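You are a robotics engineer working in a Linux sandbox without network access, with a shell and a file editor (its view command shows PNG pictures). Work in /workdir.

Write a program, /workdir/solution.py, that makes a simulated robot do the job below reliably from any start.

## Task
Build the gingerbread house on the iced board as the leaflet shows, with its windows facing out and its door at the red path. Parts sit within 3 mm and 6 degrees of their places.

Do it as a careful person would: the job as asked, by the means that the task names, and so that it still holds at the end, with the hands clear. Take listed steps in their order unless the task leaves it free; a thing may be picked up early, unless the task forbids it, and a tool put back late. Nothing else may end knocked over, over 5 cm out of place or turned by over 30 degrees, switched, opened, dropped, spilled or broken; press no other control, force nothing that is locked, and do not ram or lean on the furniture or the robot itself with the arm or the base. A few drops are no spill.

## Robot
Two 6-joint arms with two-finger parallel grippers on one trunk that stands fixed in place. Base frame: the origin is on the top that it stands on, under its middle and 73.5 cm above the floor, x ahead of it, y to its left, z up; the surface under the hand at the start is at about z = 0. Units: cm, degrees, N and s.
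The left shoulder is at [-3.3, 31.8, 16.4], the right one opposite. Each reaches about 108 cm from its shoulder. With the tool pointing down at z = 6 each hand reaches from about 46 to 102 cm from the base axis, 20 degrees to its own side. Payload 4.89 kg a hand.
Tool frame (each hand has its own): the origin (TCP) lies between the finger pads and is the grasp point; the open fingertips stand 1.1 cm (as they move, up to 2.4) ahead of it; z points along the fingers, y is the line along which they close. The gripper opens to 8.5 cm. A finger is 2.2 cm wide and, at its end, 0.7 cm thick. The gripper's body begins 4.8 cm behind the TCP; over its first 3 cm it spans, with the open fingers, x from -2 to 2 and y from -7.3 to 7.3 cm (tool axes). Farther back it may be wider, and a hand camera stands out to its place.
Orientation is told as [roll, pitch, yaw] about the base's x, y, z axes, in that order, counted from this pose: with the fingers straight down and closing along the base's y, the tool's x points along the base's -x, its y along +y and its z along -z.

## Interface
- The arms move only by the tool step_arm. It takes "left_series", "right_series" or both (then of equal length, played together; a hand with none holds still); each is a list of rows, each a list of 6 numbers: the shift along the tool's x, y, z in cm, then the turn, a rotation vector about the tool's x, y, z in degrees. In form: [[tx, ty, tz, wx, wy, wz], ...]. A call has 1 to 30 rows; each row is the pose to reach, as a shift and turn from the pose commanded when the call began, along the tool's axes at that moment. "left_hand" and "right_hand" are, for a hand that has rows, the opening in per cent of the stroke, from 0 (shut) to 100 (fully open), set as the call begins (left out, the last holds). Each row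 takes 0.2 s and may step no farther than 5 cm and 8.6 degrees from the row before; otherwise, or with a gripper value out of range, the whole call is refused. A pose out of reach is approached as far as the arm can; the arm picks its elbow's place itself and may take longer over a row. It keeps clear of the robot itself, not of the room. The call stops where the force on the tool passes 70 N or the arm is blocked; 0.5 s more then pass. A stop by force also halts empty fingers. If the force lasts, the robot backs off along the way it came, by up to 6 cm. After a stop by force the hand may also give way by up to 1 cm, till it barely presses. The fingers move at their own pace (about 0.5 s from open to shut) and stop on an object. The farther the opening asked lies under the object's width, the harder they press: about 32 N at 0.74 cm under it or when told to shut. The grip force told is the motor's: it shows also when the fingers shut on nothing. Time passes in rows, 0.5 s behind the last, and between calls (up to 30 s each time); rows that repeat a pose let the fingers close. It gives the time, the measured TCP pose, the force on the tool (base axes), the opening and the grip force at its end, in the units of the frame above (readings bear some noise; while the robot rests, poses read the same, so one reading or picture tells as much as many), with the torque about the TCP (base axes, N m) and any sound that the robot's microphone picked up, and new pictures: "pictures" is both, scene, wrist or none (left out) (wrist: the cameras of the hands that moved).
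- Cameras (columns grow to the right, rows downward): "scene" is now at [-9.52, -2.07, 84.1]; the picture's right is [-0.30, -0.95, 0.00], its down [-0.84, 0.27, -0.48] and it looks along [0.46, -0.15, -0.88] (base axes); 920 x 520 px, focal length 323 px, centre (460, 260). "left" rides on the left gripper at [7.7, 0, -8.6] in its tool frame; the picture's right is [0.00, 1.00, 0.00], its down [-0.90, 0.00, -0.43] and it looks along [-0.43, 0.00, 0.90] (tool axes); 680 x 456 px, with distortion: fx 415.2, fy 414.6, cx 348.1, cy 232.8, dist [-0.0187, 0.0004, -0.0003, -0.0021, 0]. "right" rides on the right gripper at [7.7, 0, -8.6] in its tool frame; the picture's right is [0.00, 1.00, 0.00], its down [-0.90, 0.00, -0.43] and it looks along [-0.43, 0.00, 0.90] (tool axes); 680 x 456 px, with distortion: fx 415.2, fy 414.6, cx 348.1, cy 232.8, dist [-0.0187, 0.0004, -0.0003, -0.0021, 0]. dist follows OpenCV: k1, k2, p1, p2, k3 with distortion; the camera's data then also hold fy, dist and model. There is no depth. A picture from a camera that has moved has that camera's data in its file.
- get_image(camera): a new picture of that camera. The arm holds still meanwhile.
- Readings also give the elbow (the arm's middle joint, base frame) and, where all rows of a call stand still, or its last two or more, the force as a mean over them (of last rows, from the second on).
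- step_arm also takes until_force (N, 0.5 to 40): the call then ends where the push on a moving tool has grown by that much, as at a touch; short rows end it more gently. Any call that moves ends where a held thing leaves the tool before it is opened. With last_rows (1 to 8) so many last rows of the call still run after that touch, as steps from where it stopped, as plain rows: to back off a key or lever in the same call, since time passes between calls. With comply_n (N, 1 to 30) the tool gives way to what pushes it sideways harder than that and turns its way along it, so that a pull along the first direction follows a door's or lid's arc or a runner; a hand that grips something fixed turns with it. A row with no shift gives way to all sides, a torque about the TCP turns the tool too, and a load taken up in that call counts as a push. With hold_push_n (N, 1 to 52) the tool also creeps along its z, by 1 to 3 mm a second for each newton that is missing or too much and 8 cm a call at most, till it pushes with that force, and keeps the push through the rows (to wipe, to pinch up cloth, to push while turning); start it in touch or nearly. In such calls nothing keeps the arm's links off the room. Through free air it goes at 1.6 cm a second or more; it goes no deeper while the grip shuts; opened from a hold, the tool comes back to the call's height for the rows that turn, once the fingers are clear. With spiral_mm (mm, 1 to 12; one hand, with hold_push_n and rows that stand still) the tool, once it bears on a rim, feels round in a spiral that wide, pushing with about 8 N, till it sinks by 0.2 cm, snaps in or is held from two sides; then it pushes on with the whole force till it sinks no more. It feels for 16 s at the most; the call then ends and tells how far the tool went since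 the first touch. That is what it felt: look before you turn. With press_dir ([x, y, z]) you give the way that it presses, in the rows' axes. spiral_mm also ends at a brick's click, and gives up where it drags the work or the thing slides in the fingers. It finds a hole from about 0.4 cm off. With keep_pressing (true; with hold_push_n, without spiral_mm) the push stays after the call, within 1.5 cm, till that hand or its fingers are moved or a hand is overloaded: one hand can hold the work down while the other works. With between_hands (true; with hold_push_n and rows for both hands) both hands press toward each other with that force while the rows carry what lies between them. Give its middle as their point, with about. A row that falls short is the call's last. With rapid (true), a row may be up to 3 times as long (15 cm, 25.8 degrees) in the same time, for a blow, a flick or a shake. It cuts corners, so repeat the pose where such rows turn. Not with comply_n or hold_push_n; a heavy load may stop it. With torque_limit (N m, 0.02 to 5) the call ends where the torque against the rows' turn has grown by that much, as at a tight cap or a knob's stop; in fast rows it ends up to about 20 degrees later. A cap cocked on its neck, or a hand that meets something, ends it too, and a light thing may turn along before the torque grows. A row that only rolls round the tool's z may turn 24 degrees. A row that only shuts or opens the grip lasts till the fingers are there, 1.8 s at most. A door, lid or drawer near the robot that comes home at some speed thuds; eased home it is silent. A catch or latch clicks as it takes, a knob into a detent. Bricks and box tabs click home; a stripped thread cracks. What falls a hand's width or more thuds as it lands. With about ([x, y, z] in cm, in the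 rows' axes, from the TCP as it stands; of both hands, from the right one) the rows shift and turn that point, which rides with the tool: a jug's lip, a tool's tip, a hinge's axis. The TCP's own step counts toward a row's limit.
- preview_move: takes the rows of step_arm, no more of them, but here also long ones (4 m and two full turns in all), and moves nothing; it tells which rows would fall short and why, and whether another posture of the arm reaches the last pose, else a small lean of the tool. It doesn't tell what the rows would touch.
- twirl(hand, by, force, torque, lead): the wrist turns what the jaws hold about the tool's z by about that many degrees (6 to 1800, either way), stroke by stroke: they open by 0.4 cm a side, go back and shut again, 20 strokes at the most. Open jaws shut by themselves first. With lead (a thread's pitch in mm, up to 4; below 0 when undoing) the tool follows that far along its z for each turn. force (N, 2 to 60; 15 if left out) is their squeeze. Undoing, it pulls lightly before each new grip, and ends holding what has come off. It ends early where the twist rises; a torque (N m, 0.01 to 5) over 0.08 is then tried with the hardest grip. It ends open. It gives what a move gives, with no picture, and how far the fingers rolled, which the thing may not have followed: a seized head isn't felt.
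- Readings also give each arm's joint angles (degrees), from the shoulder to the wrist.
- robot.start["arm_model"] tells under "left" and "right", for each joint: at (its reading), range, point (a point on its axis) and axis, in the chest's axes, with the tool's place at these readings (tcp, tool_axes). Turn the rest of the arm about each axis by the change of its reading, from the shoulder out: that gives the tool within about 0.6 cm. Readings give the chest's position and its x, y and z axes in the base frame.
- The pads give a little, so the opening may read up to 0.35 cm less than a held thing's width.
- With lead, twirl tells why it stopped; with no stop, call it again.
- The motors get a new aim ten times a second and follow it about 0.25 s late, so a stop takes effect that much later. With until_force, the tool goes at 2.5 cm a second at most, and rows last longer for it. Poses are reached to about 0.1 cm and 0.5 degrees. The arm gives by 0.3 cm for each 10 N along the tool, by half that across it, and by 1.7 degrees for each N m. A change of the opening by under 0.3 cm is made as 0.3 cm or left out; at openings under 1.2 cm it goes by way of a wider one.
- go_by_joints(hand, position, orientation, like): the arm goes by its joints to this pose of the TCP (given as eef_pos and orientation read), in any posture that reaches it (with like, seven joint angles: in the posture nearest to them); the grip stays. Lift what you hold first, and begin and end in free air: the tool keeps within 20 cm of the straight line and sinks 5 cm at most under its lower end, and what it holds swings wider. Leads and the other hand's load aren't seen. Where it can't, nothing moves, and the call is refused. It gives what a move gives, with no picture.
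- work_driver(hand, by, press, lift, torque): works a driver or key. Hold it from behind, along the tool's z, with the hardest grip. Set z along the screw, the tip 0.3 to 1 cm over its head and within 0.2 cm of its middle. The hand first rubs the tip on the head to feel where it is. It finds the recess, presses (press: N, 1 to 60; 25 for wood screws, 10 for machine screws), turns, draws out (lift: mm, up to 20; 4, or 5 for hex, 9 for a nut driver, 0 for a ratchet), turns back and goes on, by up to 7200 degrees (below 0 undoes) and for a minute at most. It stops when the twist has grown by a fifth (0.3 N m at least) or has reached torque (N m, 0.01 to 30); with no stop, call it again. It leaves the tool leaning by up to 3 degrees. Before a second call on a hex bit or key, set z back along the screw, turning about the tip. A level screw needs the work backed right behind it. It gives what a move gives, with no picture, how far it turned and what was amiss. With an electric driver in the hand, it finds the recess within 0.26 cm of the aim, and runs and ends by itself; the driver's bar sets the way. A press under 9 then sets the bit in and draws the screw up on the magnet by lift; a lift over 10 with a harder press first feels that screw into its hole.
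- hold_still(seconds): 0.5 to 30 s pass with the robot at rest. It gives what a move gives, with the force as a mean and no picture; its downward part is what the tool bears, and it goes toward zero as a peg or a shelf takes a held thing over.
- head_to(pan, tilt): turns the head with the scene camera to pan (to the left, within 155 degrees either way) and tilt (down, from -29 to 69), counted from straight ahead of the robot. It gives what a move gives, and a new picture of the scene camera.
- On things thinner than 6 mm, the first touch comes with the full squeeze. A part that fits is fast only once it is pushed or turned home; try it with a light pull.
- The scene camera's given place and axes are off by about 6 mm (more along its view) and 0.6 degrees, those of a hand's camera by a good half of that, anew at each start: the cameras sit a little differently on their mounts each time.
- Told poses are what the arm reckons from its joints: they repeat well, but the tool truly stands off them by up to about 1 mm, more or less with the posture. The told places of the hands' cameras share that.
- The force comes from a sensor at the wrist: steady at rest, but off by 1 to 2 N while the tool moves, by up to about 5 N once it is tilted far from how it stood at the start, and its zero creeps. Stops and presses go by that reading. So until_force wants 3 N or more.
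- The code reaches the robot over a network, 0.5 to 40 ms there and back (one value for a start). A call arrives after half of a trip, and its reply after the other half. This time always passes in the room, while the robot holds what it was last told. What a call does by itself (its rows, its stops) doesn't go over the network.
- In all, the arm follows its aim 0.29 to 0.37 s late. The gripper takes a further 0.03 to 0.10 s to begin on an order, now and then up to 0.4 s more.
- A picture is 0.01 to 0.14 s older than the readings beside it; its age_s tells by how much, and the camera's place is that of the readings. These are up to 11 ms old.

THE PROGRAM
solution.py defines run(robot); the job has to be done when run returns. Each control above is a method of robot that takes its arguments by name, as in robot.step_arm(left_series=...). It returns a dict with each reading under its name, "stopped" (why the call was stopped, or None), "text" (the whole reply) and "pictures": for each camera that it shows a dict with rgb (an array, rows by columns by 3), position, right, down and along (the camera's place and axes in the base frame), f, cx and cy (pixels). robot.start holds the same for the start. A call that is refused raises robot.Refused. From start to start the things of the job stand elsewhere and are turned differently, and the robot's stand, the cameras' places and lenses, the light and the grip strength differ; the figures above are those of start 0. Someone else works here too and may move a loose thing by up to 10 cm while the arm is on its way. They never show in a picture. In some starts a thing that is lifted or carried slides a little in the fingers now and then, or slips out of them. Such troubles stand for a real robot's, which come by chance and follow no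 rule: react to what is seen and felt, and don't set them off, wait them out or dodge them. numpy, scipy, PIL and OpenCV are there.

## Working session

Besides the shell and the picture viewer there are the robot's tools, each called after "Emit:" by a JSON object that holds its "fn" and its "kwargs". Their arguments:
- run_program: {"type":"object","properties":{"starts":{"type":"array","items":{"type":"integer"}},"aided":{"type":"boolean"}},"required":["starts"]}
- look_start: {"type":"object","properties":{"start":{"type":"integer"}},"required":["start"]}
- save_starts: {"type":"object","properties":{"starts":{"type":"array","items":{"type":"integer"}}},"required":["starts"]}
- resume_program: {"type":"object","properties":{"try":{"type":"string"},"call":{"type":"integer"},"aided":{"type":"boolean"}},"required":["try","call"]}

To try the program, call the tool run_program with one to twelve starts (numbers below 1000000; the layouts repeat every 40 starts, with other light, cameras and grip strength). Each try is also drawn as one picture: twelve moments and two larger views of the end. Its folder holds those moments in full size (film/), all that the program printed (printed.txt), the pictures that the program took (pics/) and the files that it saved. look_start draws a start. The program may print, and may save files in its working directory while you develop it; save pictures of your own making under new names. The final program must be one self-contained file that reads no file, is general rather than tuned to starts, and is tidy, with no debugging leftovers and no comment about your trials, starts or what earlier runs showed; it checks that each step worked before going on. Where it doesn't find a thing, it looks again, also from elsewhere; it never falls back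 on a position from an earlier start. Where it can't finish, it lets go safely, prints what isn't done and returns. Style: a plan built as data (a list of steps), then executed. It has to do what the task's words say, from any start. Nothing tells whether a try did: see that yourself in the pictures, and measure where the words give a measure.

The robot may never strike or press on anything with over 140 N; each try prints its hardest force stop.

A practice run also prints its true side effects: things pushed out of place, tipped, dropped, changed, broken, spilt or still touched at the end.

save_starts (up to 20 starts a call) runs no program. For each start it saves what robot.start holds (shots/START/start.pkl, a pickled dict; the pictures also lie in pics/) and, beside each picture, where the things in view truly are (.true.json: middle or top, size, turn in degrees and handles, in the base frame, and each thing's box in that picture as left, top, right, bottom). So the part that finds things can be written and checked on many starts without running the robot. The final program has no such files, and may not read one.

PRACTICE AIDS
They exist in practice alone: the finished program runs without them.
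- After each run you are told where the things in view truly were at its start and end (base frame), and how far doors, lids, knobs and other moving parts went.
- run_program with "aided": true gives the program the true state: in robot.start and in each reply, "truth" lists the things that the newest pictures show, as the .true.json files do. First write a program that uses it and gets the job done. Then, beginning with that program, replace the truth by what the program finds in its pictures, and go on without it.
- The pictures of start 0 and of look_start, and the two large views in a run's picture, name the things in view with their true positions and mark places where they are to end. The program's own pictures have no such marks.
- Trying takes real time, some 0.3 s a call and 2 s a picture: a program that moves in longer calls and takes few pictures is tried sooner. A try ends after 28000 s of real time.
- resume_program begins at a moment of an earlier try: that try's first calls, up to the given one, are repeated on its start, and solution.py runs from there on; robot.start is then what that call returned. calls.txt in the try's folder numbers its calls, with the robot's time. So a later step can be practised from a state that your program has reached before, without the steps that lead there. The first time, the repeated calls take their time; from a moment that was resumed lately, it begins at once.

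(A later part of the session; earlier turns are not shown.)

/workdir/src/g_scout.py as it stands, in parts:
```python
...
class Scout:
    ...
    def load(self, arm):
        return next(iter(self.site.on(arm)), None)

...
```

Emit:
{"fn": "resume_program", "kwargs": {"try": "022_start3", "call": 111}}

```text
start 3: the program ran to its end; ended at 742 s after 337 calls; force stops 0; side effects: none; picture: runs/027_start3/film.png
truly, at the start (base frame, cm): iced stone board middle [35.0, -9.7, 1.1], turned -91.0 degrees; gingerbread wall middle [23.5, 11.5, 3.4], turned -90.0 degrees; gingerbread wall middle [29.5, 11.5, 3.4], turned -90.0 degrees; door gable middle [35.5, 11.5, 5.9], turned -90.0 degrees; window gable middle [41.5, 11.5, 6.6], turned -90.0 degrees; gingerbread roof middle [3.9, -29.3, 1.1], turned -106.0 degrees; gingerbread roof middle [30.4, -34.1, 1.1], turned 169.0 degrees; pink ridge wafer middle [16.6, -15.3, 0.8], turned -88.0 degrees; red chimney middle [13.6, -8.9, 1.5], turned 167.0 degrees; biscuit tree middle [43.5, -35.5, 3.7], turned -90.0 degrees; biscuit tree middle [43.5, -28.7, 3.7], turned -90.0 degrees; orange lollipop middle [56.3, -39.7, 1.2], turned 155.0 degrees; gingerbread leaflet middle [57.4, -11.5, 13.3], turned -91.0 degrees; black round brush middle [38.0, 31.0, 6.9], turned -90.0 degrees
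truly, at the end (base frame, cm): iced stone board middle [35.0, -9.7, 1.1], turned -91.0 degrees; gingerbread wall middle [35.0, -6.1, 4.4], turned 179.0 degrees; gingerbread wall middle [35.0, -13.3, 4.4], turned -1.0 degrees; door gable middle [30.9, -9.6, 6.9], turned -90.0 degrees; window gable middle [39.0, -9.7, 7.6], turned 90.0 degrees; gingerbread roof middle [3.9, -29.3, 1.1], turned -106.0 degrees; gingerbread roof middle [30.5, -34.2, 1.1], turned 170.0 degrees; pink ridge wafer middle [16.6, -15.3, 0.8], turned -88.0 degrees; red chimney middle [13.6, -8.9, 1.5], turned 167.0 degrees; orange lollipop middle [56.3, -39.7, 1.2], turned 155.0 degrees; gingerbread leaflet middle [57.4, -11.5, 13.3], turned -91.0 degrees
1.25 1.57/10 1.57/12 1.57/9 1.57/9 1.57/9 1.57/9 1.57/9 1.57/9 1.57/12 1.57/10 1.57/10 1.57/9 1.54/9 1.57/10 1.57/9 1.57/12 1.54/12 1.57/10 1.57/10 1.57/10 1.57/9 1.57/11 1.57/10 1.57/9
1.32 1.57/8 1.6/7 1.57/7 1.57/8 1.57/7 1.57/7 1.57/7 1.57/7 1.57/7 1.57/7 1.6/7 1.6/7 1.6/7 1.57/7 1.57/7 1.57/8 1.57/8 1.57/7 1.57/7 1.6/8 1.57/7 1.57/7 1.57/7 1.57/7
1.39 1.6/6 1.57/6 1.6/4 1.57/7 1.6/5 1.57/8 1.6/4 1.57/8 1.6/6 1.6/6 1.6/4 1.6/8 1.6/4 1.57/8 1.6/5 1.57/7 1.6/5 1.57/7 1.57/5 1.57/7 1.6/4 1.57/8 1.6/5 1.57/7
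1.45 1.6/4 1.6/4 1.6/3 1.6/3 1.6/3 1.6/4 1.6/3 1.6/3 1.6/3 1.6/4 1.6/3 1.6/3 1.6/3 1.6/3 1.6/4 1.6/3 1.6/3 1.54/0! 1.54/1 1.54/2 1.54/1 1.54/2 1.54/1 1.54/2
```

```bash
cd /workdir; python - <<'E'
import pickle
for run in ('022_start6','022_start13'):
    L=pickle.load(open(f'runs/{run}/log.pkl','rb'))
    for e in L:
        side=e['side']; s=e['state']; a=e['args']
        if side and side+'_hand' in a and e['stack'] and e['stack'][-1]=='take' and a[side+'_hand']*.0848<1 and (e['call']<60 or s[side+'_finger_force']>20):
            p=[x for x in L if x['call']==e['call']-1][0]['state']
            print(run,e['call'],side,p[side+'_grip_width'],s[side+'_grip_width'],s[side+'_finger_force'],s[side+'_contact_force'],s[side+'_moment'],round(s['clock']-p['clock'],1))
E
cat > solution.py <<'E'
import numpy as np, time
def run(robot):
    rng=np.random.default_rng(1)
    def g(w,row=[0]*6):
        r=robot.step_arm(right_series=[row]*2,right_hand=100*w/8.48)
        return f"{r['right_grip_width']}/{r['right_finger_force']:.0f}{'!' if r['stopped'] else ''}"
    y=0
    for ask,pre in ((0.40,1.3),(0.43,2.6),(0.40,2.6),(0.46,1.3),(0.5,1.3)):
        out=[]
        for k in range(20):
            ny=rng.uniform(-.12,.12)
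            g(pre,[0,ny-y,0,0,0,0]); y=ny
            out.append(g(ask)); g(2.6)
        print(ask,pre,*out)
E
```

```text
022_start6 33 right 1.29 0.55 7.9 [0.3, 0.0, 0.4] [0.01, 0.08, 0.01] 1.2
022_start6 51 right 1.29 0.55 7.4 [0.4, -0.1, 0.8] [-0.01, 0.05, 0.02] 1.2
022_start6 278 right 1.31 0.39 41.3 [0.5, 0.1, 0.2] [-0.04, 0.07, 0.04] 1.5
022_start13 35 right 1.22 0.48 31.7 [0.0, -0.5, 0.2] [0.05, 0.01, 0.02] 1.5
022_start13 54 right 1.29 0.61 6.3 [-0.3, -0.2, 0.1] [0.01, -0.05, 0.03] 1.3
022_start13 808 right 1.29 0.51 33.1 [-0.5, -0.7, 0.5] [0.1, -0.05, 0.01] 1.5
022_start13 893 left 1.29 0.51 32.9 [-0.1, 0.5, 0.7] [-0.08, -0.06, 0.02] 1.5
```

Emit:
{"fn": "resume_program", "kwargs": {"try": "022_start6", "call": 32}}

```text
start 6: the program ran to its end; ended at 573 s after 300 calls; force stops 0; side effects: none; picture: runs/028_start6/film.png
truly, at the start (base frame, cm): iced stone board middle [40.7, -17.0, 1.1], turned -91.0 degrees; gingerbread wall middle [28.5, 6.5, 3.4], turned -90.0 degrees; gingerbread wall middle [34.5, 6.5, 3.4], turned -90.0 degrees; door gable middle [40.5, 6.5, 5.9], turned -90.0 degrees; window gable middle [46.5, 6.5, 6.6], turned -90.0 degrees; gingerbread roof middle [22.3, -28.8, 1.1], turned -138.0 degrees; gingerbread roof middle [38.9, -38.1, 1.1], turned 179.0 degrees; pink ridge wafer middle [13.8, -8.6, 0.8], turned -68.0 degrees; biscuit tree middle [48.5, -40.5, 3.7], turned -90.0 degrees; biscuit tree middle [48.5, -33.7, 3.7], turned -90.0 degrees; gingerbread leaflet middle [62.9, -16.0, 13.3], turned -90.0 degrees; black round brush middle [43.0, 26.0, 6.9], turned -90.0 degrees; pink round brush middle [43.0, 31.0, 6.9], turned -90.0 degrees
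truly, at the end (base frame, cm): iced stone board middle [40.7, -17.0, 1.1], turned -91.0 degrees; gingerbread wall middle [28.5, 6.4, 3.4], turned -90.0 degrees; gingerbread wall middle [34.5, 6.5, 3.4], turned -90.0 degrees; door gable middle [40.5, 6.5, 5.9], turned -90.0 degrees; window gable middle [46.5, 6.5, 6.6], turned -90.0 degrees; gingerbread roof middle [22.3, -28.8, 1.1], turned -138.0 degrees; gingerbread roof middle [38.9, -38.1, 1.1], turned 179.0 degrees; pink ridge wafer middle [13.8, -8.6, 0.8], turned -68.0 degrees; biscuit tree middle [48.5, -33.7, 3.7], turned -90.0 degrees; orange lollipop middle [30.4, -41.4, 1.2], turned 30.0 degrees; black round brush middle [43.0, 26.0, 6.9], turned -90.0 degrees; blue paint pot middle [25.5, 31.5, 1.2], turned -90.0 degrees; red paint pot middle [33.0, 31.5, 1.2], turned -90.0 degrees; pink round brush middle [43.0, 31.0, 6.9], turned -90.0 degrees; yellow paint pot middle [25.0, 39.5, 1.2], turned -90.0 degrees; gingerbread leaflet middle [62.9, -16.0, 13.3], turned -90.0 degrees
0.4 1.3 0.39/41 0.39/41 0.39/40 0.39/41 0.39/40 0.39/41 0.39/40 0.39/41 0.39/40 0.39/40 0.39/40 0.39/41 0.39/41 0.39/41 0.39/41 0.39/40 0.39/40 0.39/41 0.39/40 0.39/40
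0.43 2.6 0.39/6 0.39/6 0.39/6 0.39/6 0.39/6 0.39/5 0.39/6 0.39/6 0.39/6 0.39/7 0.39/5 0.39/6 0.39/6 0.39/5 0.39/6 0.39/5 0.39/6 0.39/6 0.39/6 0.39/6
0.4 2.6 0.39/41 0.39/41 0.39/40 0.39/40 0.39/41 0.39/41 0.39/41 0.39/41 0.39/40 0.39/40 0.39/41 0.39/41 0.39/41 0.39/41 0.39/41 0.39/41 0.39/40 0.39/40 0.39/41 0.39/40
0.46 1.3 0.39/6 0.39/6 0.39/6 0.39/6 0.39/6 0.39/6 0.39/6 0.39/6 0.39/7 0.39/6 0.39/6 0.39/6 0.39/6 0.39/5 0.39/6 0.39/6 0.39/6 0.39/6 0.39/6 0.39/6
0.5 1.3 0.6/0 0.6/0 0.6/0 0.6/0 0.55/0 0.55/0 0.48/0 0.39/5 0.6/0 0.6/0 0.39/6 0.39/6 0.6/0 0.6/0 0.39/5 0.6/0 0.6/0 0.6/0 0.39/6 0.6/0
```

```bash
cd /workdir; printf 'def run(robot):\n    pass\n' > solution.py; tail -n1 runs/014_start23/calls.txt runs/014_start6/calls.txt; head -3 runs/015_start23/calls.txt runs/017_start6/calls.txt; grep -n -E "Grip\(|squeeze" runs/014_start23/solution.py | head -20; grep -E " f [0-9.]+ " runs/014_start23/trace.txt | grep -v " f 0\." | cut -c1-80 | head -30
```

```text
==> runs/014_start23/calls.txt <==
90 277.5 s step_arm

==> runs/014_start6/calls.txt <==
210 625.1 s step_arm
==> runs/015_start23/calls.txt <==
1 1.6 s step_arm
2 3.1 s step_arm
3 5.6 s step_arm

==> runs/017_start6/calls.txt <==
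1 1.5 s step_arm
2 2.6 s step_arm
3 5.0 s step_arm
642:            squeezed = from_row(start + row[:6]) @ np.diag([1, 1 - thinned + row[6], 1, 1])
643:            return [(pinch @ squeezed @ inverse(pinch) @ place, each.camera) for each in pictures]
1032:    squeezes: tuple                 # how far under that the fingers are sent, the gentlest first
1550:        for squeeze in kind.squeezes:
1552:            arm.grip(kind.thickness - squeeze)
    [30 116s]   . right w 0.4 f 35.0 F [-0.3, -0.2, 0.2] z 6.54  
      [38 142s]   . right w 0.4 f 34.8 F [-0.3, -0.2, 0.9] z 7.54  
    [48 164s]   . right w 0.4 f 35.3 F [0.0, 1.2, 0.5] z 6.63  
        [58 200s]   . right w 0.4 f 34.8 F [-0.7, 0.9, 1.2] z 6.63  
    [69 221s]   . right w 0.4 f 34.6 F [-0.3, 0.7, 1.1] z 6.66  
      [76 244s]   . right w 0.4 f 34.9 F [0.6, -1.0, 0.2] z 7.68 stopped in row 
      [81 252s]   . right w 0.4 f 35.2 F [-0.8, -0.8, 1.4] z 7.66  
```

Emit:
{"fn": "resume_program", "kwargs": {"try": "014_start23", "call": 90}}

```text
start 23: the program ran to its end; ended at 277 s after 0 calls; force stops 0; side effects: none; picture: runs/029_start23/film.png
truly, at the start (base frame, cm): iced stone board middle [34.6, -10.0, 1.1], turned -84.0 degrees; gingerbread wall middle [23.5, 11.5, 3.4], turned -90.0 degrees; gingerbread wall middle [29.5, 11.5, 3.4], turned -90.0 degrees; door gable middle [35.5, 11.5, 5.9], turned -90.0 degrees; window gable middle [41.5, 11.5, 6.6], turned -90.0 degrees; gingerbread roof middle [23.6, -33.9, 1.1], turned -174.0 degrees; gingerbread roof middle [35.0, -31.6, 1.1], turned -177.0 degrees; pink ridge wafer middle [17.4, -15.5, 0.8], turned 6.0 degrees; red chimney middle [13.1, 2.5, 1.5], turned -100.0 degrees; biscuit tree middle [43.5, -35.5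, 3.7], turned -90.0 degrees; biscuit tree middle [43.5, -28.7, 3.7], turned -90.0 degrees; orange lollipop middle [51.8, -38.1, 1.2], turned 2.0 degrees; gingerbread leaflet middle [56.9, -11.5, 13.3], turned -90.0 degrees; black round brush middle [38.0, 31.0, 6.9], turned -90.0 degrees; pink round brush middle [38.0, 36.0, 6.9], turned -90.0 degrees
truly, at the end (base frame, cm): iced stone board middle [34.6, -10.0, 1.1], turned -84.0 degrees; gingerbread wall middle [34.5, -7.9, 4.0], turned -174.0 degrees; gingerbread wall middle [35.3, -16.2, 2.3], turned 6.0 degrees; door gable middle [35.5, 11.5, 5.9], turned -90.0 degrees; window gable middle [41.5, 11.5, 6.6], turned -90.0 degrees; gingerbread roof middle [23.6, -33.9, 1.1], turned -174.0 degrees; gingerbread roof middle [35.0, -31.6, 1.1], turned -177.0 degrees; pink ridge wafer middle [17.4, -15.5, 0.8], turned 6.0 degrees; red chimney middle [13.1, 2.5, 1.5], turned -100.0 degrees; biscuit tree middle [43.5, -35.5, 3.7], turned -90.0 degrees; biscuit tree middle [43.5, -28.7, 3.7], turned -90.0 degrees; orange lollipop middle [51.8, -38.1, 1.2], turned 2.0 degrees; black round brush middle [38.0, 31.0, 6.9], turned -90.0 degrees; pink round brush middle [38.0, 36.0, 6.9], turned -90.0 degrees
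```

Emit:
{"fn": "resume_program", "kwargs": {"try": "014_start6", "call": 210}}

```text
start 6: the program ran to its end; ended at 625 s after 0 calls; force stops 0; side effects: house chimney is still touched; picture: runs/030_start6/film.png
truly, at the start (base frame, cm): iced stone board middle [40.7, -17.0, 1.1], turned -91.0 degrees; gingerbread wall middle [28.5, 6.5, 3.4], turned -90.0 degrees; gingerbread wall middle [34.5, 6.5, 3.4], turned -90.0 degrees; door gable middle [40.5, 6.5, 5.9], turned -90.0 degrees; window gable middle [46.5, 6.5, 6.6], turned -90.0 degrees; gingerbread roof middle [22.3, -28.8, 1.1], turned -138.0 degrees; gingerbread roof middle [38.9, -38.1, 1.1], turned 179.0 degrees; pink ridge wafer middle [13.8, -8.6, 0.8], turned -68.0 degrees; biscuit tree middle [48.5, -40.5, 3.7], turned -90.0 degrees; biscuit tree middle [48.5, -33.7, 3.7], turned -90.0 degrees; gingerbread leaflet middle [62.9, -16.0, 13.3], turned -90.0 degrees; black round brush middle [43.0, 26.0, 6.9], turned -90.0 degrees; pink round brush middle [43.0, 31.0, 6.9], turned -90.0 degrees
truly, at the end (base frame, cm): iced stone board middle [40.7, -17.0, 1.1], turned -91.0 degrees; gingerbread wall middle [40.8, -13.4, 4.4], turned 178.0 degrees; gingerbread wall middle [40.6, -20.6, 4.4], turned -1.0 degrees; door gable middle [36.7, -16.9, 6.9], turned -91.0 degrees; window gable middle [44.7, -17.1, 7.6], turned 89.0 degrees; gingerbread roof middle [40.6, -21.1, 8.9], turned -92.0 degrees; gingerbread roof middle [40.5, -12.5, 9.2], turned 91.0 degrees; pink ridge wafer middle [40.7, -17.0, 11.7], turned -91.0 degrees; red chimney middle [44.6, -17.1, 16.7], turned 179.0 degrees; biscuit tree middle [48.5, -40.5, 3.7], turned -90.0 degrees;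 biscuit tree middle [48.5, -33.7, 3.7], turned -90.0 degrees; orange lollipop middle [30.4, -41.4, 1.2], turned 30.0 degrees; gingerbread leaflet middle [62.9, -16.0, 13.3], turned -90.0 degrees; black round brush middle [43.0, 26.0, 6.9], turned -90.0 degrees
```

```bash
cd /workdir; python - <<'E'
import pickle,glob
for run in sorted(glob.glob('runs/0[012]*')):
    try: L=pickle.load(open(f'{run}/log.pkl','rb'))
    except Exception: continue
    out=[]
    for e in L:
        try: side=e['side']; s=e['state']; a=e['args']
        except Exception: break
        if side and side+'_hand' in a and 1.7<s[side+'_grip_width']<2.3 and s[side+'_finger_force']>0.6 and s[side+'_eef_pos'][2]<4.5:
            out.append(f"{e['call']}{side[0]}{a[side+'_hand']*.0848:.2f}:{s[side+'_grip_width']}/{s[side+'_finger_force']}{'!' if s['stopped'] else ''}")
    if out: print(run[5:],*out)
E
for r in 005_start0 006_start1 007_start6 008_start14 009_start0 010_start0; do echo "== $r"; tail -12 runs/$r/solution.py | cut -c1-150; head -5 runs/$r/printed.txt | cut -c1-200; done | head -90
```

```text
011_start0 124r2.12:2.2/0.8 126r2.10:2.16/2.1 143r1.80:1.96/3.6
012_start10 119l2.12:2.16/2.2 134l1.76:1.91/5.5 181l1.60:2.23/20.8 193r1.60:2.09/17.1
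013_start0 297r1.96:1.92/0.9
013_start11 150l2.12:2.2/1.8 169r1.76:1.94/6.5 224r1.60:2.09/14.1
013_start8 683l2.12:2.21/0.8 685l2.10:2.18/2.3 700r1.76:1.97/4.8
014_start1 170r2.10:2.16/1.8 188r1.76:1.92/4.3 345r1.60:2.08/11.5
014_start10 225r2.12:2.2/1.5 244r1.76:1.91/4.4 307l1.60:2.23/20.6 319r1.60:2.05/14.0
014_start17 369r2.12:2.16/1.8 388r1.76:1.92/4.9
014_start4 217l2.12:2.21/1.0 219l2.10:2.18/2.3 238r1.76:1.97/3.0 240r1.72:1.9/4.2
014_start5 143l2.10:2.18/2.0 162r1.76:1.95/3.7 164r1.72:1.92/5.0
014_start6 184r2.12:2.16/1.5 204l1.76:1.91/5.8
021_start1 167r2.12:2.2/1.2 188l1.76:1.96/4.1 263r1.75:2.12/7.6
022_start0 219r2.12:2.16/2.0 238r1.76:1.92/4.2 300r1.75:2.24/17.0 305r2.00:2.28/8.3 315r1.75:2.12/8.7
022_start13 159r2.12:2.21/1.6 179r1.76:1.9/5.1
022_start3 159r2.12:2.21/1.9 179r1.76:1.92/4.5 247r1.75:2.24/16.3 252r2.00:2.27/6.6 262r1.75:2.08/12.7 331r2.00:2.18/3.4 341r1.75:2.08/10.2
022_start6 153r2.12:2.21/1.0 155r2.10:2.16/3.3 175l1.76:1.91/6.6 306r1.75:2.07/12.7 387r1.75:1.91/6.1 389r1.50:1.89/21.2
022_start8 191l2.10:2.18/2.4 213r1.76:1.97/4.1 311r1.75:2.28/15.9 326r1.75:2.07/8.9
== 005_start0
    show('chimney',[21.3,-13.6,3.6],-3,55,2,True)
    robot.tag='gripper'
    H=np.array([38,2,32.]); L.goj(down(H,-90)); R.look(H+5*UP,25,90,85)
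    for op in (100,50,25,0):
        r=L.go(L.T,hand=op,hold=3); print(op,r['left_grip_width']); R.go(R.T,pic=True)
    L.goj(down(H,0)); R.go(R.T,pic=True)
    L.goj(down([30,15,28],0))
    # tree by the right hand, shown to the left
    robot.tag='tree'
    R.goj(down([48.5,-40.5,22],90),hand=35); R.go(down([48.5,-40.5,6.2],90),step=2,hold=2,pic=True)
    r=R.go(R.T,hand=0,hold=3); print(r['right_grip_width']); R.go(down([48.5,-40.5,22],90),step=2,hold=2,pic=True)
    H=np.array([38,-12,32.]); R.goj(down(H,0)); L.look(H-2*UP,17,-90,88,hand=100); R.goj(down(H,170)); L.go(L.T,pic=True)
[ 0.01 -0.02  0.02 -0.2   0.    0.  ]
[-0.    0.05 -0.03 -0.11 -0.    0.1 ]
[ 0.   -0.    0.07  0.22 -0.1  -0.2 ]
[ 0.06 -0.02  0.01 -0.01 -0.    0.1 ]
[-0.03  0.02  0.04  0.1  -0.    0.  ]
== 006_start1
    L.go(down([30,0,40],0)); robot.tag='survey'; L.goj(down([24,-5,42],-20),pic=True)
    for n,w,z,dy in (('wafer',2.2,2.6,0),('chimney',2.0,3.3,0)):
        t=get(n); p=np.array(t['centre']); yaw=t['yaw']+90
        yaw=(yaw+90+40)%180-90-40
        L.goj(down([p[0],p[1],16],yaw),hand=45); L.go(down([p[0],p[1],z],yaw),step=3)
        out=[]
        for d in [x for x in(-.08,0,.05,.12,.2,.3,.45) if x<=dmax][-4:]:
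            L.go(L.T,hand=34)
            r=L.go(L.T,hand=(w-d)/8.48*100,hold=1); out.append((d,r['left_grip_width'],r['left_finger_force']))
        r=L.go(down([p[0],p[1],z+4],yaw),step=2,pic=True); tt=r['truth']; tt=tt['things'] if isinstance(tt,dict) else tt
        print(n,out,'lift',r['left_grip_width'],r['left_finger_force'],[(x['centre'],x['size']) for x in tt if n in x['name']])
        L.go(down([p[0],p[1],z+.1],yaw),step=2); L.go(L.T,hand=45); L.go(down([p[0],p[1],16],yaw))
wafer [(-0.08, 2.27, 0.0), (0, 2.2, 0.5), (0.05, 2.2, 0.3)] lift 2.2 0.0 [([17.7, -6.4, 0.8], [2.2, 11.2, 1.5])]
chimney [(-0.08, 2.08, 0.1), (0, 2.0, 0.1), (0.05, 2.0, 0.0)] lift 2.0 0.0 [([20.1, -19.0, 1.0], [2.0, 2.0, 3.0])]
time [61.9 41.   4. ] [0.63 0.91 1.6 ]
== 007_start6
    over(L,'pink ridge wafer',2.65,90,45,-40)
    ok=True
    for pre,d,n in ((2.45,.12,7),(2.9,.12,7),(2.45,.17,5),(2.45,.22,4)):
        out=[]
        for i in range(n):
            L.go(L.T,hand=pre/8.48*100)
            r=L.go(L.T,hand=(2.2-d)/8.48*100,hold=1); out.append(f"{r['left_grip_width']}/{r['left_finger_force']}")
            if r['stopped']: ok=False; break
        print(pre,d,*out)
        if not ok: break
    L.go(L.T,hand=45,pic=True); L.go(pose(L.T[:3,3]+15*UP,L.T[:3,:3]))
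    print({k:(v['centre'][:2],v['yaw']) for k,v in W.items() if k[-4:] in('ipop','mney','afer')})
MOVED at 5.65 [13.8, -8.6, 0.8] [17.1, -13.0, 0.8] 10.0
MOVED at 2.65 [17.1, -13.0, 0.8] [17.4, -13.1, 0.7] 1.0
STOP stopped in row 2 (left hand): the held thing left the tool; the commanded pose is now the measured one []
2.45 0.12 2.05/0.4
{'pink ridge wafer': ([17.4, -13.1], -57.0), 'red chimney': ([24.8, -42.5], -40.0), 'orange lollipop': ([30.4, -41.4], 30.0)}
== 008_start14
    R.goj(down([38,-42,35],0),pic=True); upd(R.last)
    W['gingerbread roof']=[t for t in things(R.last) if 'roof' in t['name'] and t['centre'][0]>30][0]
    def upd(r):
        for t in things(r):
            if 'roof' not in t['name'] or t['centre'][0]>30: W[t['name']]=t
        return r
    for n,z,dy in (('gingerbread roof',3.15,0),('orange lollipop',2.6,90)):
        robot.tag=n
        over(R,n,z,dy,45,20,0)
        r=R.go(R.T,hand=0,hold=2); T=R.T.copy()
        r2=R.go(pose(T[:3,3]+8*UP,T[:3,:3]),pic=True); print(n,r['right_grip_width'],r['right_finger_force'],r2['right_grip_width'],[t for t in things
        R.go(pose(T[:3,3]+.1*UP,T[:3,:3]),step=2); R.go(R.T,hand=45); R.go(pose(T[:3,3]+18*UP,T[:3,:3]))
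2.5 0.04 2.21/1.4 2.21/0.5 2.21/0.0 2.21/0.1
2.5 0.06 2.21/1.1 2.21/0.5 2.21/0.1 2.21/1.1
2.5 0.08 2.21/0.2 2.18/1.5 2.21/0.2 2.18/1.2 2.21/0.1
2.5 0.1 2.18/1.5 2.18/2.1 2.18/1.6 2.18/1.5 2.18/2.2
2.5 0.12 2.18/2.1 2.18/2.1 2.18/1.9 2.18/2.1 2.18/2.1
== 009_start0
        while n<45:
            T=shift(rng.uniform(-3,30),rng.uniform(-65 if a is R else -48,-5),rng.uniform(3,14))@turn(Z,rng.uniform(-180,180))@turn(Y,rng.choice([0,0,
            q=a.linkage.joints(T)[0]; g=sp.gap(q,8.5)[0]
            if not -3.5<g<1.5 or np.min(np.minimum(q-JOINT_LIMITS[0],JOINT_LIMITS[1]-q))<7 or block_gap(carried(T[None],hand_balls(8.5)),[])[0]<1.6: c
            up=a.linkage.joints(shift(z=20)@T)[0]
            if np.isnan(up).any(): continue
            if sp.gap(np.linspace(a.joints,up,20),8.5).min()<g+.5: continue
            poses=list(a.linkage.chain(np.linspace(a.joints,up,9)[1:])[0])+a.line(T,2.5,shift(z=20)@T)
            try: r=robot.preview_move(**{a.side+'_series':[to_row(inverse(a.tool)@p).tolist() for p in poses]})
            except robot.Refused as e: print('ref',e); continue
            out.append((a.side,o.joints,np.array(poses),r['text'])); n+=1
    pickle.dump(log,open('log.pkl','wb')); pickle.dump(out,open('prev.pkl','wb'))
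[-35.28372835 -25.30734079 119.7045249   94.4788143   89.94223744
 -35.2836872 ] [-35.4, -25.3, 0.0, 119.7, 94.5, 89.9, -35.4] [42.11224675  9.4910901  88.33829654 97.8964452  89.92581676 42.11229016] [42.1, 9.5, 0.0, 88.4, 97.9, 90.0, 42.1]
True [ -9.9 -15.   89.9  74.9  90.1  -0.1] 15.4
True [-160.1   -9.9   89.9   80.    89.9   -0. ] 23.5
True [48.   3.1 78.9 82.1 89.8 48. ] 30.1
== 010_start0
    return r
```

```bash
cd /workdir; for r in runs/006_* runs/007_* runs/008_*; do echo "== $r"; grep -v -E "^\{|^time|MOVED" $r/printed.txt | cut -c1-230 | head -12; done
```

```text
== runs/006_start1
wafer [(-0.08, 2.27, 0.0), (0, 2.2, 0.5), (0.05, 2.2, 0.3)] lift 2.2 0.0 [([17.7, -6.4, 0.8], [2.2, 11.2, 1.5])]
chimney [(-0.08, 2.08, 0.1), (0, 2.0, 0.1), (0.05, 2.0, 0.0)] lift 2.0 0.0 [([20.1, -19.0, 1.0], [2.0, 2.0, 3.0])]
== runs/006_start10
wafer [(-0.08, 2.27, 0.1), (0, 2.2, 0.6), (0.05, 2.2, 0.1), (0.12, 2.16, 1.7)] lift 2.16 1.5 [([18.9, -14.2, 4.8], [2.2, 11.2, 1.5])]
chimney [(-0.08, 2.05, 0.1), (0, 2.05, 0.1), (0.05, 2.02, 1.2), (0.12, 1.94, 2.0)] lift 1.94 2.2 [([12.8, 1.0, 5.6], [2.0, 2.0, 3.0])]
== runs/006_start15
wafer [(0, 2.16, 0.0), (0.05, 2.16, 0.0), (0.12, 2.07, 0.0), (0.2, 1.95, 0.0)] lift 1.95 0.1 [([15.6, -9.2, 1.1], [2.2, 11.2, 1.5])]
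Traceback (most recent call last):
  File "solution.py", line 90, in run
    try: body(robot,L,R)
         ~~~~^^^^^^^^^^^
  File "solution.py", line 106, in body
    L.goj(down([p[0],p[1],16],yaw),hand=45); L.go(down([p[0],p[1],z],yaw),step=3)
    ~~~~~^^^^^^^^^^^^^^^^^^^^^^^^^^^^^^^^^^
== runs/006_start19
STOP stopped in row 2 (left hand): the held thing left the tool; the commanded pose is now the measured one []
wafer [(0.05, 2.2, 0.6), (0.12, 2.09, 0.0), (0.2, 1.96, 0.0), (0.3, 1.87, 0.2)] lift 1.87 0.4 [([20.9, -10.0, 4.8], [2.2, 11.2, 1.5])]
chimney [(0.05, 2.0, 0.1), (0.12, 2.0, 2.0), (0.2, 1.96, 3.4), (0.3, 1.91, 8.0)] lift 1.91 7.6 [([15.6, -13.6, 5.5], [2.0, 2.0, 3.0])]
== runs/006_start26
STOP stopped in row 2 (left hand): the held thing left the tool; the commanded pose is now the measured one []
wafer [(0.12, 2.16, 1.4), (0.2, 2.16, 6.1), (0.3, 1.88, 0.0), (0.45, 1.76, 0.0)] lift 1.76 0.1 [([21.0, -11.2, 0.8], [2.2, 11.2, 1.5])]
chimney [(0.12, 1.96, 3.0), (0.2, 1.88, 4.2), (0.3, 1.84, 7.0), (0.45, 1.84, 15.5)] lift 1.84 15.5 [([18.7, -21.7, 5.5], [2.0, 2.0, 3.0])]
== runs/007_start14
STOP stopped in row 2 (left hand): the held thing left the tool; the commanded pose is now the measured one []
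2.45 0.12 2.11/0.0
== runs/007_start21
2.45 0.12 2.21/1.6 2.18/2.6 2.18/3.4 2.18/3.1 2.18/3.5 2.18/3.5 2.18/3.2
2.9 0.12 2.18/2.9 2.18/3.5 2.18/3.7 2.18/2.7 2.18/2.8 2.18/2.7 2.18/2.9
2.45 0.17 2.18/2.9 2.18/3.3 2.18/3.1 2.18/3.9 2.18/3.5
2.45 0.22 2.18/5.7 2.18/3.6 2.07/4.6 2.07/3.7
== runs/007_start22
2.45 0.12 2.35/4.3 2.31/0.4 2.2/0.1 2.2/0.1 2.09/0.0 2.09/0.1 2.09/0.1
2.9 0.12 2.09/0.1 2.09/0.0 2.09/0.1 2.09/0.0 2.09/0.0 2.09/0.0 2.09/0.1
2.45 0.17 2.09/0.1 2.09/0.1 2.09/0.1 2.09/0.1 2.09/0.1
2.45 0.22 1.96/0.1 1.96/0.1 1.96/0.1 1.96/0.1
== runs/007_start25
2.45 0.12 2.16/1.6 2.16/3.3 2.16/3.8 2.16/1.8 2.16/3.4 2.16/3.6 2.19/1.3
2.9 0.12 2.16/3.5 2.16/3.9 2.16/1.5 2.16/2.7 2.16/4.0 2.16/1.3 2.16/3.3
2.45 0.17 2.16/4.0 2.16/4.0 2.16/4.3 2.16/4.1 2.16/4.5
STOP stopped in row 2 (left hand): the held thing left the tool; the commanded pose is now the measured one []
2.45 0.22 2.04/1.0
== runs/007_start27
2.45 0.12 2.2/1.3 2.16/3.2 2.16/3.3 2.16/4.1 2.2/1.3 2.16/2.9 2.16/3.9
2.9 0.12 2.2/1.9 2.16/3.3 2.16/3.8 2.2/1.6 2.16/3.3 2.16/3.8 2.16/3.6
2.45 0.17 2.16/4.4 2.16/4.1 2.16/4.1 2.16/4.2 2.16/4.1
STOP stopped in row 2 (left hand): the held thing left the tool; the commanded pose is now the measured one []
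2.45 0.22 2.04/0.0
== runs/007_start6
STOP stopped in row 2 (left hand): the held thing left the tool; the commanded pose is now the measured one []
2.45 0.12 2.05/0.4
== runs/008_start14
2.5 0.04 2.21/1.4 2.21/0.5 2.21/0.0 2.21/0.1
2.5 0.06 2.21/1.1 2.21/0.5 2.21/0.1 2.21/1.1
2.5 0.08 2.21/0.2 2.18/1.5 2.21/0.2 2.18/1.2 2.21/0.1
2.5 0.1 2.18/1.5 2.18/2.1 2.18/1.6 2.18/1.5 2.18/2.2
2.5 0.12 2.18/2.1 2.18/2.1 2.18/1.9 2.18/2.1 2.18/2.1
2.5 0.15 2.18/2.1 2.18/2.2 2.18/2.0 2.18/2.4
gingerbread roof 1.54 20.9 1.54 [{'name': 'gingerbread roof', 'centre': [20.3, -39.0, 1.1], 'size': [6.8, 11.6, 2.2], 'yaw': -156.0, 'tilt': 0, 'foot_top_z': [0.0, 2.2]}]
orange lollipop 1.92 21.0 1.92 [{'name': 'orange lollipop', 'centre': [59.8, -44.1, 9.2], 'size': [2.2, 2.2, 5.4], 'yaw': -7.0, 'tilt': 93, 'foot_top_z': [7.7, 10.7]}]
== runs/008_start19
2.5 0.04 2.2/0.4 2.2/0.2 2.2/0.0 2.2/0.1
2.5 0.06 2.16/1.0 2.2/0.1 2.2/0.1 2.16/1.2
2.5 0.08 2.2/0.4 2.16/2.0 2.2/0.2 2.16/1.2 2.2/0.2
2.5 0.1 2.16/2.0 2.16/2.8 2.2/0.5 2.16/1.6 2.16/2.0
2.5 0.12 2.16/2.6 2.16/2.5 2.16/2.1 2.16/2.6 2.16/2.4
2.5 0.15 2.16/2.1 2.16/2.3 2.16/1.9 2.16/1.6
gingerbread roof 1.52 24.8 1.47 [{'name': 'gingerbread roof', 'centre': [20.8, -37.4, 1.1], 'size': [6.8, 11.6, 2.2], 'yaw': -132.0, 'tilt': 0, 'foot_top_z': [0.0, 2.2]}]
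orange lollipop 0.44 21.2 0.44 [{'name': 'orange lollipop', 'centre': [24.8, -21.2, 9.1], 'size': [2.2, 2.2, 5.4], 'yaw': -115.0, 'tilt': 92, 'foot_top_z': [7.7, 10.5]}]
```

```bash
cd /workdir; cat > solution.py <<'E'
import numpy as np, time
def run(robot):
    rng=np.random.default_rng(1)
    def g(w,row=[0]*6):
        r=robot.step_arm(left_series=[row]*2,left_hand=100*w/8.48)
        return f"{r['left_grip_width']}/{r['left_finger_force']:.0f}{'!' if r['stopped'] else ''}"
    y=0; a=0
    for ask in (1.76,1.70,1.62):
        out=[]
        for k in range(24):
            ny=rng.uniform(-.1,.1); na=rng.uniform(-2,2)
            g(2.4,[0,ny-y,0,0,0,na-a]); y,a=ny,na
            out.append(g(ask)); g(3)
        print(ask,*out)
E
```

```text
(no output)
```

Emit:
{"fn": "resume_program", "kwargs": {"try": "022_start6", "call": 174}}

```text
start 6: the program ran to its end; ended at 760 s after 216 calls; force stops 0; side effects: house chimney broken; picture: runs/031_start6/film.png
truly, at the start (base frame, cm): iced stone board middle [40.7, -17.0, 1.1], turned -91.0 degrees; gingerbread wall middle [28.5, 6.5, 3.4], turned -90.0 degrees; gingerbread wall middle [34.5, 6.5, 3.4], turned -90.0 degrees; door gable middle [40.5, 6.5, 5.9], turned -90.0 degrees; window gable middle [46.5, 6.5, 6.6], turned -90.0 degrees; gingerbread roof middle [22.3, -28.8, 1.1], turned -138.0 degrees; gingerbread roof middle [38.9, -38.1, 1.1], turned 179.0 degrees; pink ridge wafer middle [13.8, -8.6, 0.8], turned -68.0 degrees; biscuit tree middle [48.5, -40.5, 3.7], turned -90.0 degrees; biscuit tree middle [48.5, -33.7, 3.7], turned -90.0 degrees; gingerbread leaflet middle [62.9, -16.0, 13.3], turned -90.0 degrees; black round brush middle [43.0, 26.0, 6.9], turned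 -90.0 degrees; pink round brush middle [43.0, 31.0, 6.9], turned -90.0 degrees
truly, at the end (base frame, cm): iced stone board middle [40.7, -17.0, 1.1], turned -91.0 degrees; gingerbread wall middle [40.8, -13.5, 4.4], turned 179.0 degrees; gingerbread wall middle [34.5, 6.3, 4.0], turned -90.0 degrees; door gable middle [36.7, -17.0, 6.9], turned -91.0 degrees; window gable middle [44.7, -17.1, 7.6], turned 89.0 degrees; gingerbread roof middle [22.3, -28.8, 1.1], turned -138.0 degrees; gingerbread roof middle [38.9, -38.1, 1.1], turned 179.0 degrees; pink ridge wafer middle [13.8, -8.6, 0.8], turned -68.0 degrees; red chimney middle [24.6, -42.2, 1.5], turned -39.0 degrees
1.76 1.91/6 1.91/6 1.91/6 1.91/6 1.91/6 1.91/5 1.79/2! 1.84/2 1.84/0 1.79/2 1.84/2 1.84/0 1.84/0 1.79/2 1.79/1 1.84/1 1.73/8 1.84/0 1.84/1 1.79/3 1.79/0 1.84/0 1.84/0 1.79/3
1.7 1.77/4 1.77/4 1.68/0! 1.68/0 1.68/0 1.68/0 1.68/0 1.68/0 1.68/0 1.68/0 1.68/0 1.68/0 1.68/0 1.68/0 1.68/0 1.68/0 1.68/0 1.68/0 1.68/0 1.68/0 1.68/0 1.68/0 1.68/0 1.68/0
1.62 1.56/0 1.56/0 1.56/0 1.56/0 1.56/0 1.56/0 1.56/0 1.56/0 1.56/0 1.56/0 1.56/0 1.56/0 1.56/0 1.56/0 1.56/0 1.68/0 1.68/0 1.68/0 1.68/0 1.68/0 1.68/0 1.68/0 1.68/0 1.68/0
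```

```bash
cd /workdir; cat > solution.py <<'E'
import numpy as np, time
def run(robot):
    rng=np.random.default_rng(1)
    def g(w,row=[0]*6):
        r=robot.step_arm(right_series=[row]*2,right_hand=100*w/8.48)
        return f"{r['right_grip_width']}/{r['right_finger_force']:.1f}{'!' if r['stopped'] else ''}"
    y=0; a=0; out=[]
    for k in range(50):
        ny=rng.uniform(-.08,.08); na=rng.uniform(-1,1)
        g(2.6,[0,ny-y,0,0,0,na-a]); y,a=ny,na
        s=g(2.12); g(2.6); out.append(s+'>'+g(2.10)); g(3.2)
    print(*out)
E
```

```text
(no output)
```

Emit:
{"fn": "resume_program", "kwargs": {"try": "022_start6", "call": 152}}

```text
start 6: the program ran to its end; ended at 746 s after 250 calls; force stops 0; side effects: none; picture: runs/032_start6/film.png
truly, at the start (base frame, cm): iced stone board middle [40.7, -17.0, 1.1], turned -91.0 degrees; gingerbread wall middle [28.5, 6.5, 3.4], turned -90.0 degrees; gingerbread wall middle [34.5, 6.5, 3.4], turned -90.0 degrees; door gable middle [40.5, 6.5, 5.9], turned -90.0 degrees; window gable middle [46.5, 6.5, 6.6], turned -90.0 degrees; gingerbread roof middle [22.3, -28.8, 1.1], turned -138.0 degrees; gingerbread roof middle [38.9, -38.1, 1.1], turned 179.0 degrees; pink ridge wafer middle [13.8, -8.6, 0.8], turned -68.0 degrees; biscuit tree middle [48.5, -40.5, 3.7], turned -90.0 degrees; biscuit tree middle [48.5, -33.7, 3.7], turned -90.0 degrees; gingerbread leaflet middle [62.9, -16.0, 13.3], turned -90.0 degrees; black round brush middle [43.0, 26.0, 6.9], turned -90.0 degrees; pink round brush middle [43.0, 31.0, 6.9], turned -90.0 degrees
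truly, at the end (base frame, cm): iced stone board middle [40.7, -17.0, 1.1], turned -91.0 degrees; gingerbread wall middle [40.8, -13.5, 4.4], turned 179.0 degrees; gingerbread wall middle [40.7, -20.7, 4.4], turned -1.0 degrees; door gable middle [36.8, -17.0, 6.9], turned -91.0 degrees; window gable middle [44.7, -17.2, 7.6], turned 89.0 degrees; gingerbread roof middle [40.7, -12.7, 9.2], turned 89.0 degrees; pink ridge wafer middle [13.8, -8.4, 0.8], turned -68.0 degrees; red chimney middle [24.8, -42.5, 1.5], turned -40.0 degrees; biscuit tree middle [48.5, -40.5, 3.7], turned -90.0 degrees; biscuit tree middle [48.5, -33.7, 3.7], turned -90.0 degrees; pink round brush middle [43.0, 31.0, 6.9], turned -90.0 degrees; black round brush middle [43.0, 26.0, 6.9], turned -90.0 degrees; blue paint pot middle [25.5, 31.5, 1.2], turned -90.0 degrees; red paint pot middle [33.0, 31.5, 1.2], turned -90.0 degrees
2.21/1.1>2.16/3.1 2.21/1.0>2.16/3.6 2.21/1.0>2.16/3.2 2.21/1.2>2.16/3.2 2.21/1.1>2.16/3.4 2.21/1.7>2.16/3.1 2.21/1.5>2.16/3.4 2.21/1.6>2.16/3.2 2.21/0.9>2.16/2.9 2.21/1.4>2.16/3.0 2.21/1.8>2.16/2.8 2.21/1.6>2.16/3.0 2.21/1.5>2.16/3.6 2.21/1.4>2.16/3.0 2.21/1.1>2.16/3.4 2.21/0.9>2.16/3.6 2.21/1.3>2.16/3.1 2.21/1.0>2.16/3.4 2.21/1.3>2.16/2.9 2.21/1.0>2.16/3.5 2.21/1.5>2.16/3.1 2.21/1.7>2.16/3.5 2.21/1.4>2.16/3.3 2.21/1.4>2.16/3.1 2.21/0.9>2.16/3.0 2.21/1.0>2.16/3.5 2.21/1.1>2.16/3.2 2.21/1.4>2.16/3.3 2.21/1.2>2.16/3.1 2.21/1.0>2.16/3.1 2.21/0.8>2.16/3.1 2.21/1.5>2.16/3.1 2.21/1.4>2.16/2.9 2.21/1.0>2.16/3.5 2.21/1.7>2.16/3.1 2.21/0.9>2.16/3.3 2.21/1.1>2.16/3.1 2.21/1.6>2.16/3.5 2.21/1.2>2.16/3.4 2.21/1.2>2.16/3.2 2.21/1.6>2.16/3.4 2.21/0.5>2.16/3.6 2.21/1.0>2.16/3.1 2.21/1.5>2.16/2.8 2.21/1.4>2.16/3.2 2.21/1.1>2.16/3.2 2.21/1.2>2.16/3.6 2.21/0.9>2.16/2.8 2.21/1.3>2.16/3.3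 2.21/1.6>2.16/3.3
```

```bash
cd /workdir; cat > solution.py <<'E'
import numpy as np, time
def run(robot):
    rng=np.random.default_rng(2)
    def g(w,row=[0]*6):
        r=robot.step_arm(left_series=[row]*2,left_hand=100*w/8.48)
        return f"{r['left_grip_width']}/{r['left_finger_force']:.1f}{'!' if r['stopped'] else ''}"
    y=0; a=0
    for ask in (1.88,1.85,1.82):
        out=[]
        for k in range(36):
            ny=rng.uniform(-.1,.1); na=rng.uniform(-2,2)
            g(2.4,[0,ny-y,0,0,0,na-a]); y,a=ny,na
            out.append(g(ask)); g(3)
        print(ask,*out)
E
```

```text
(no output)
```

Emit:
{"fn": "resume_program", "kwargs": {"try": "022_start6", "call": 174}}

```text
start 6: the program ran to its end; ended at 884 s after 324 calls; force stops 0; side effects: none; picture: runs/033_start6/film.png
truly, at the start (base frame, cm): iced stone board middle [40.7, -17.0, 1.1], turned -91.0 degrees; gingerbread wall middle [28.5, 6.5, 3.4], turned -90.0 degrees; gingerbread wall middle [34.5, 6.5, 3.4], turned -90.0 degrees; door gable middle [40.5, 6.5, 5.9], turned -90.0 degrees; window gable middle [46.5, 6.5, 6.6], turned -90.0 degrees; gingerbread roof middle [22.3, -28.8, 1.1], turned -138.0 degrees; gingerbread roof middle [38.9, -38.1, 1.1], turned 179.0 degrees; pink ridge wafer middle [13.8, -8.6, 0.8], turned -68.0 degrees; biscuit tree middle [48.5, -40.5, 3.7], turned -90.0 degrees; biscuit tree middle [48.5, -33.7, 3.7], turned -90.0 degrees; gingerbread leaflet middle [62.9, -16.0, 13.3], turned -90.0 degrees; black round brush middle [43.0, 26.0, 6.9], turned -90.0 degrees; pink round brush middle [43.0, 31.0, 6.9], turned -90.0 degrees
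truly, at the end (base frame, cm): iced stone board middle [40.7, -17.0, 1.1], turned -91.0 degrees; gingerbread wall middle [40.8, -13.5, 4.4], turned 179.0 degrees; door gable middle [36.7, -17.0, 6.9], turned -91.0 degrees; gingerbread roof middle [22.3, -28.8, 1.1], turned -138.0 degrees; gingerbread roof middle [38.9, -38.1, 1.1], turned 179.0 degrees; pink ridge wafer middle [13.8, -8.6, 0.8], turned -68.0 degrees; red chimney middle [25.1, -42.6, 1.5], turned -38.0 degrees; orange lollipop middle [30.4, -41.4, 1.2], turned 30.0 degrees
1.88 1.96/2.2 1.96/3.4 1.96/1.1 1.96/3.4 1.96/1.0 1.96/3.2 1.96/1.0 1.96/3.1 1.96/1.7 1.96/2.8 1.96/1.6 1.96/3.5 1.96/1.4 1.96/3.4 1.96/2.2 1.96/3.3 1.96/1.4 1.96/3.9 1.96/1.2 1.96/2.6 1.96/0.9 1.96/3.5 1.96/1.3 1.96/3.0 1.96/1.7 1.96/2.0 2.0/2.1 1.96/2.5 1.96/1.4 1.96/3.1 1.96/1.3 1.96/2.7 1.96/0.9 1.96/2.7 1.96/1.4 1.96/3.2
1.85 1.96/3.1 1.91/4.5 1.96/4.7 1.91/4.9 1.91/4.4 1.91/5.6 1.91/4.7 1.96/4.1 1.91/4.8 1.91/4.7 1.91/4.1 1.91/4.4 1.96/4.2 1.96/4.1 1.91/5.2 1.91/4.5 1.91/4.2 1.91/4.4 1.96/4.6 1.91/4.2 1.91/4.8 1.96/4.4 1.96/3.9 1.91/4.1 1.96/4.7 1.96/4.6 1.91/4.3 1.91/4.7 1.96/4.3 1.96/4.2 1.96/4.3 1.91/4.2 1.96/4.0 1.96/4.2 1.91/4.3 1.91/4.5
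1.82 1.91/4.6 1.96/3.8 1.96/4.5 1.96/4.7 1.91/4.8 1.91/4.5 1.96/4.4 1.91/4.3 1.91/4.7 1.91/4.9 1.91/4.1 1.96/4.3 1.91/4.2 1.91/4.6 1.91/4.3 1.91/4.4 1.91/4.7 1.96/4.2 1.91/4.2 1.91/4.4 1.91/4.5 1.91/4.2 1.96/4.1 1.96/4.9 1.91/4.6 1.91/4.6 1.91/4.5 1.91/4.3 1.91/4.4 1.96/4.8 1.96/4.7 1.91/3.9 1.96/3.7 1.91/4.1 1.91/4.2 1.91/4.5
```

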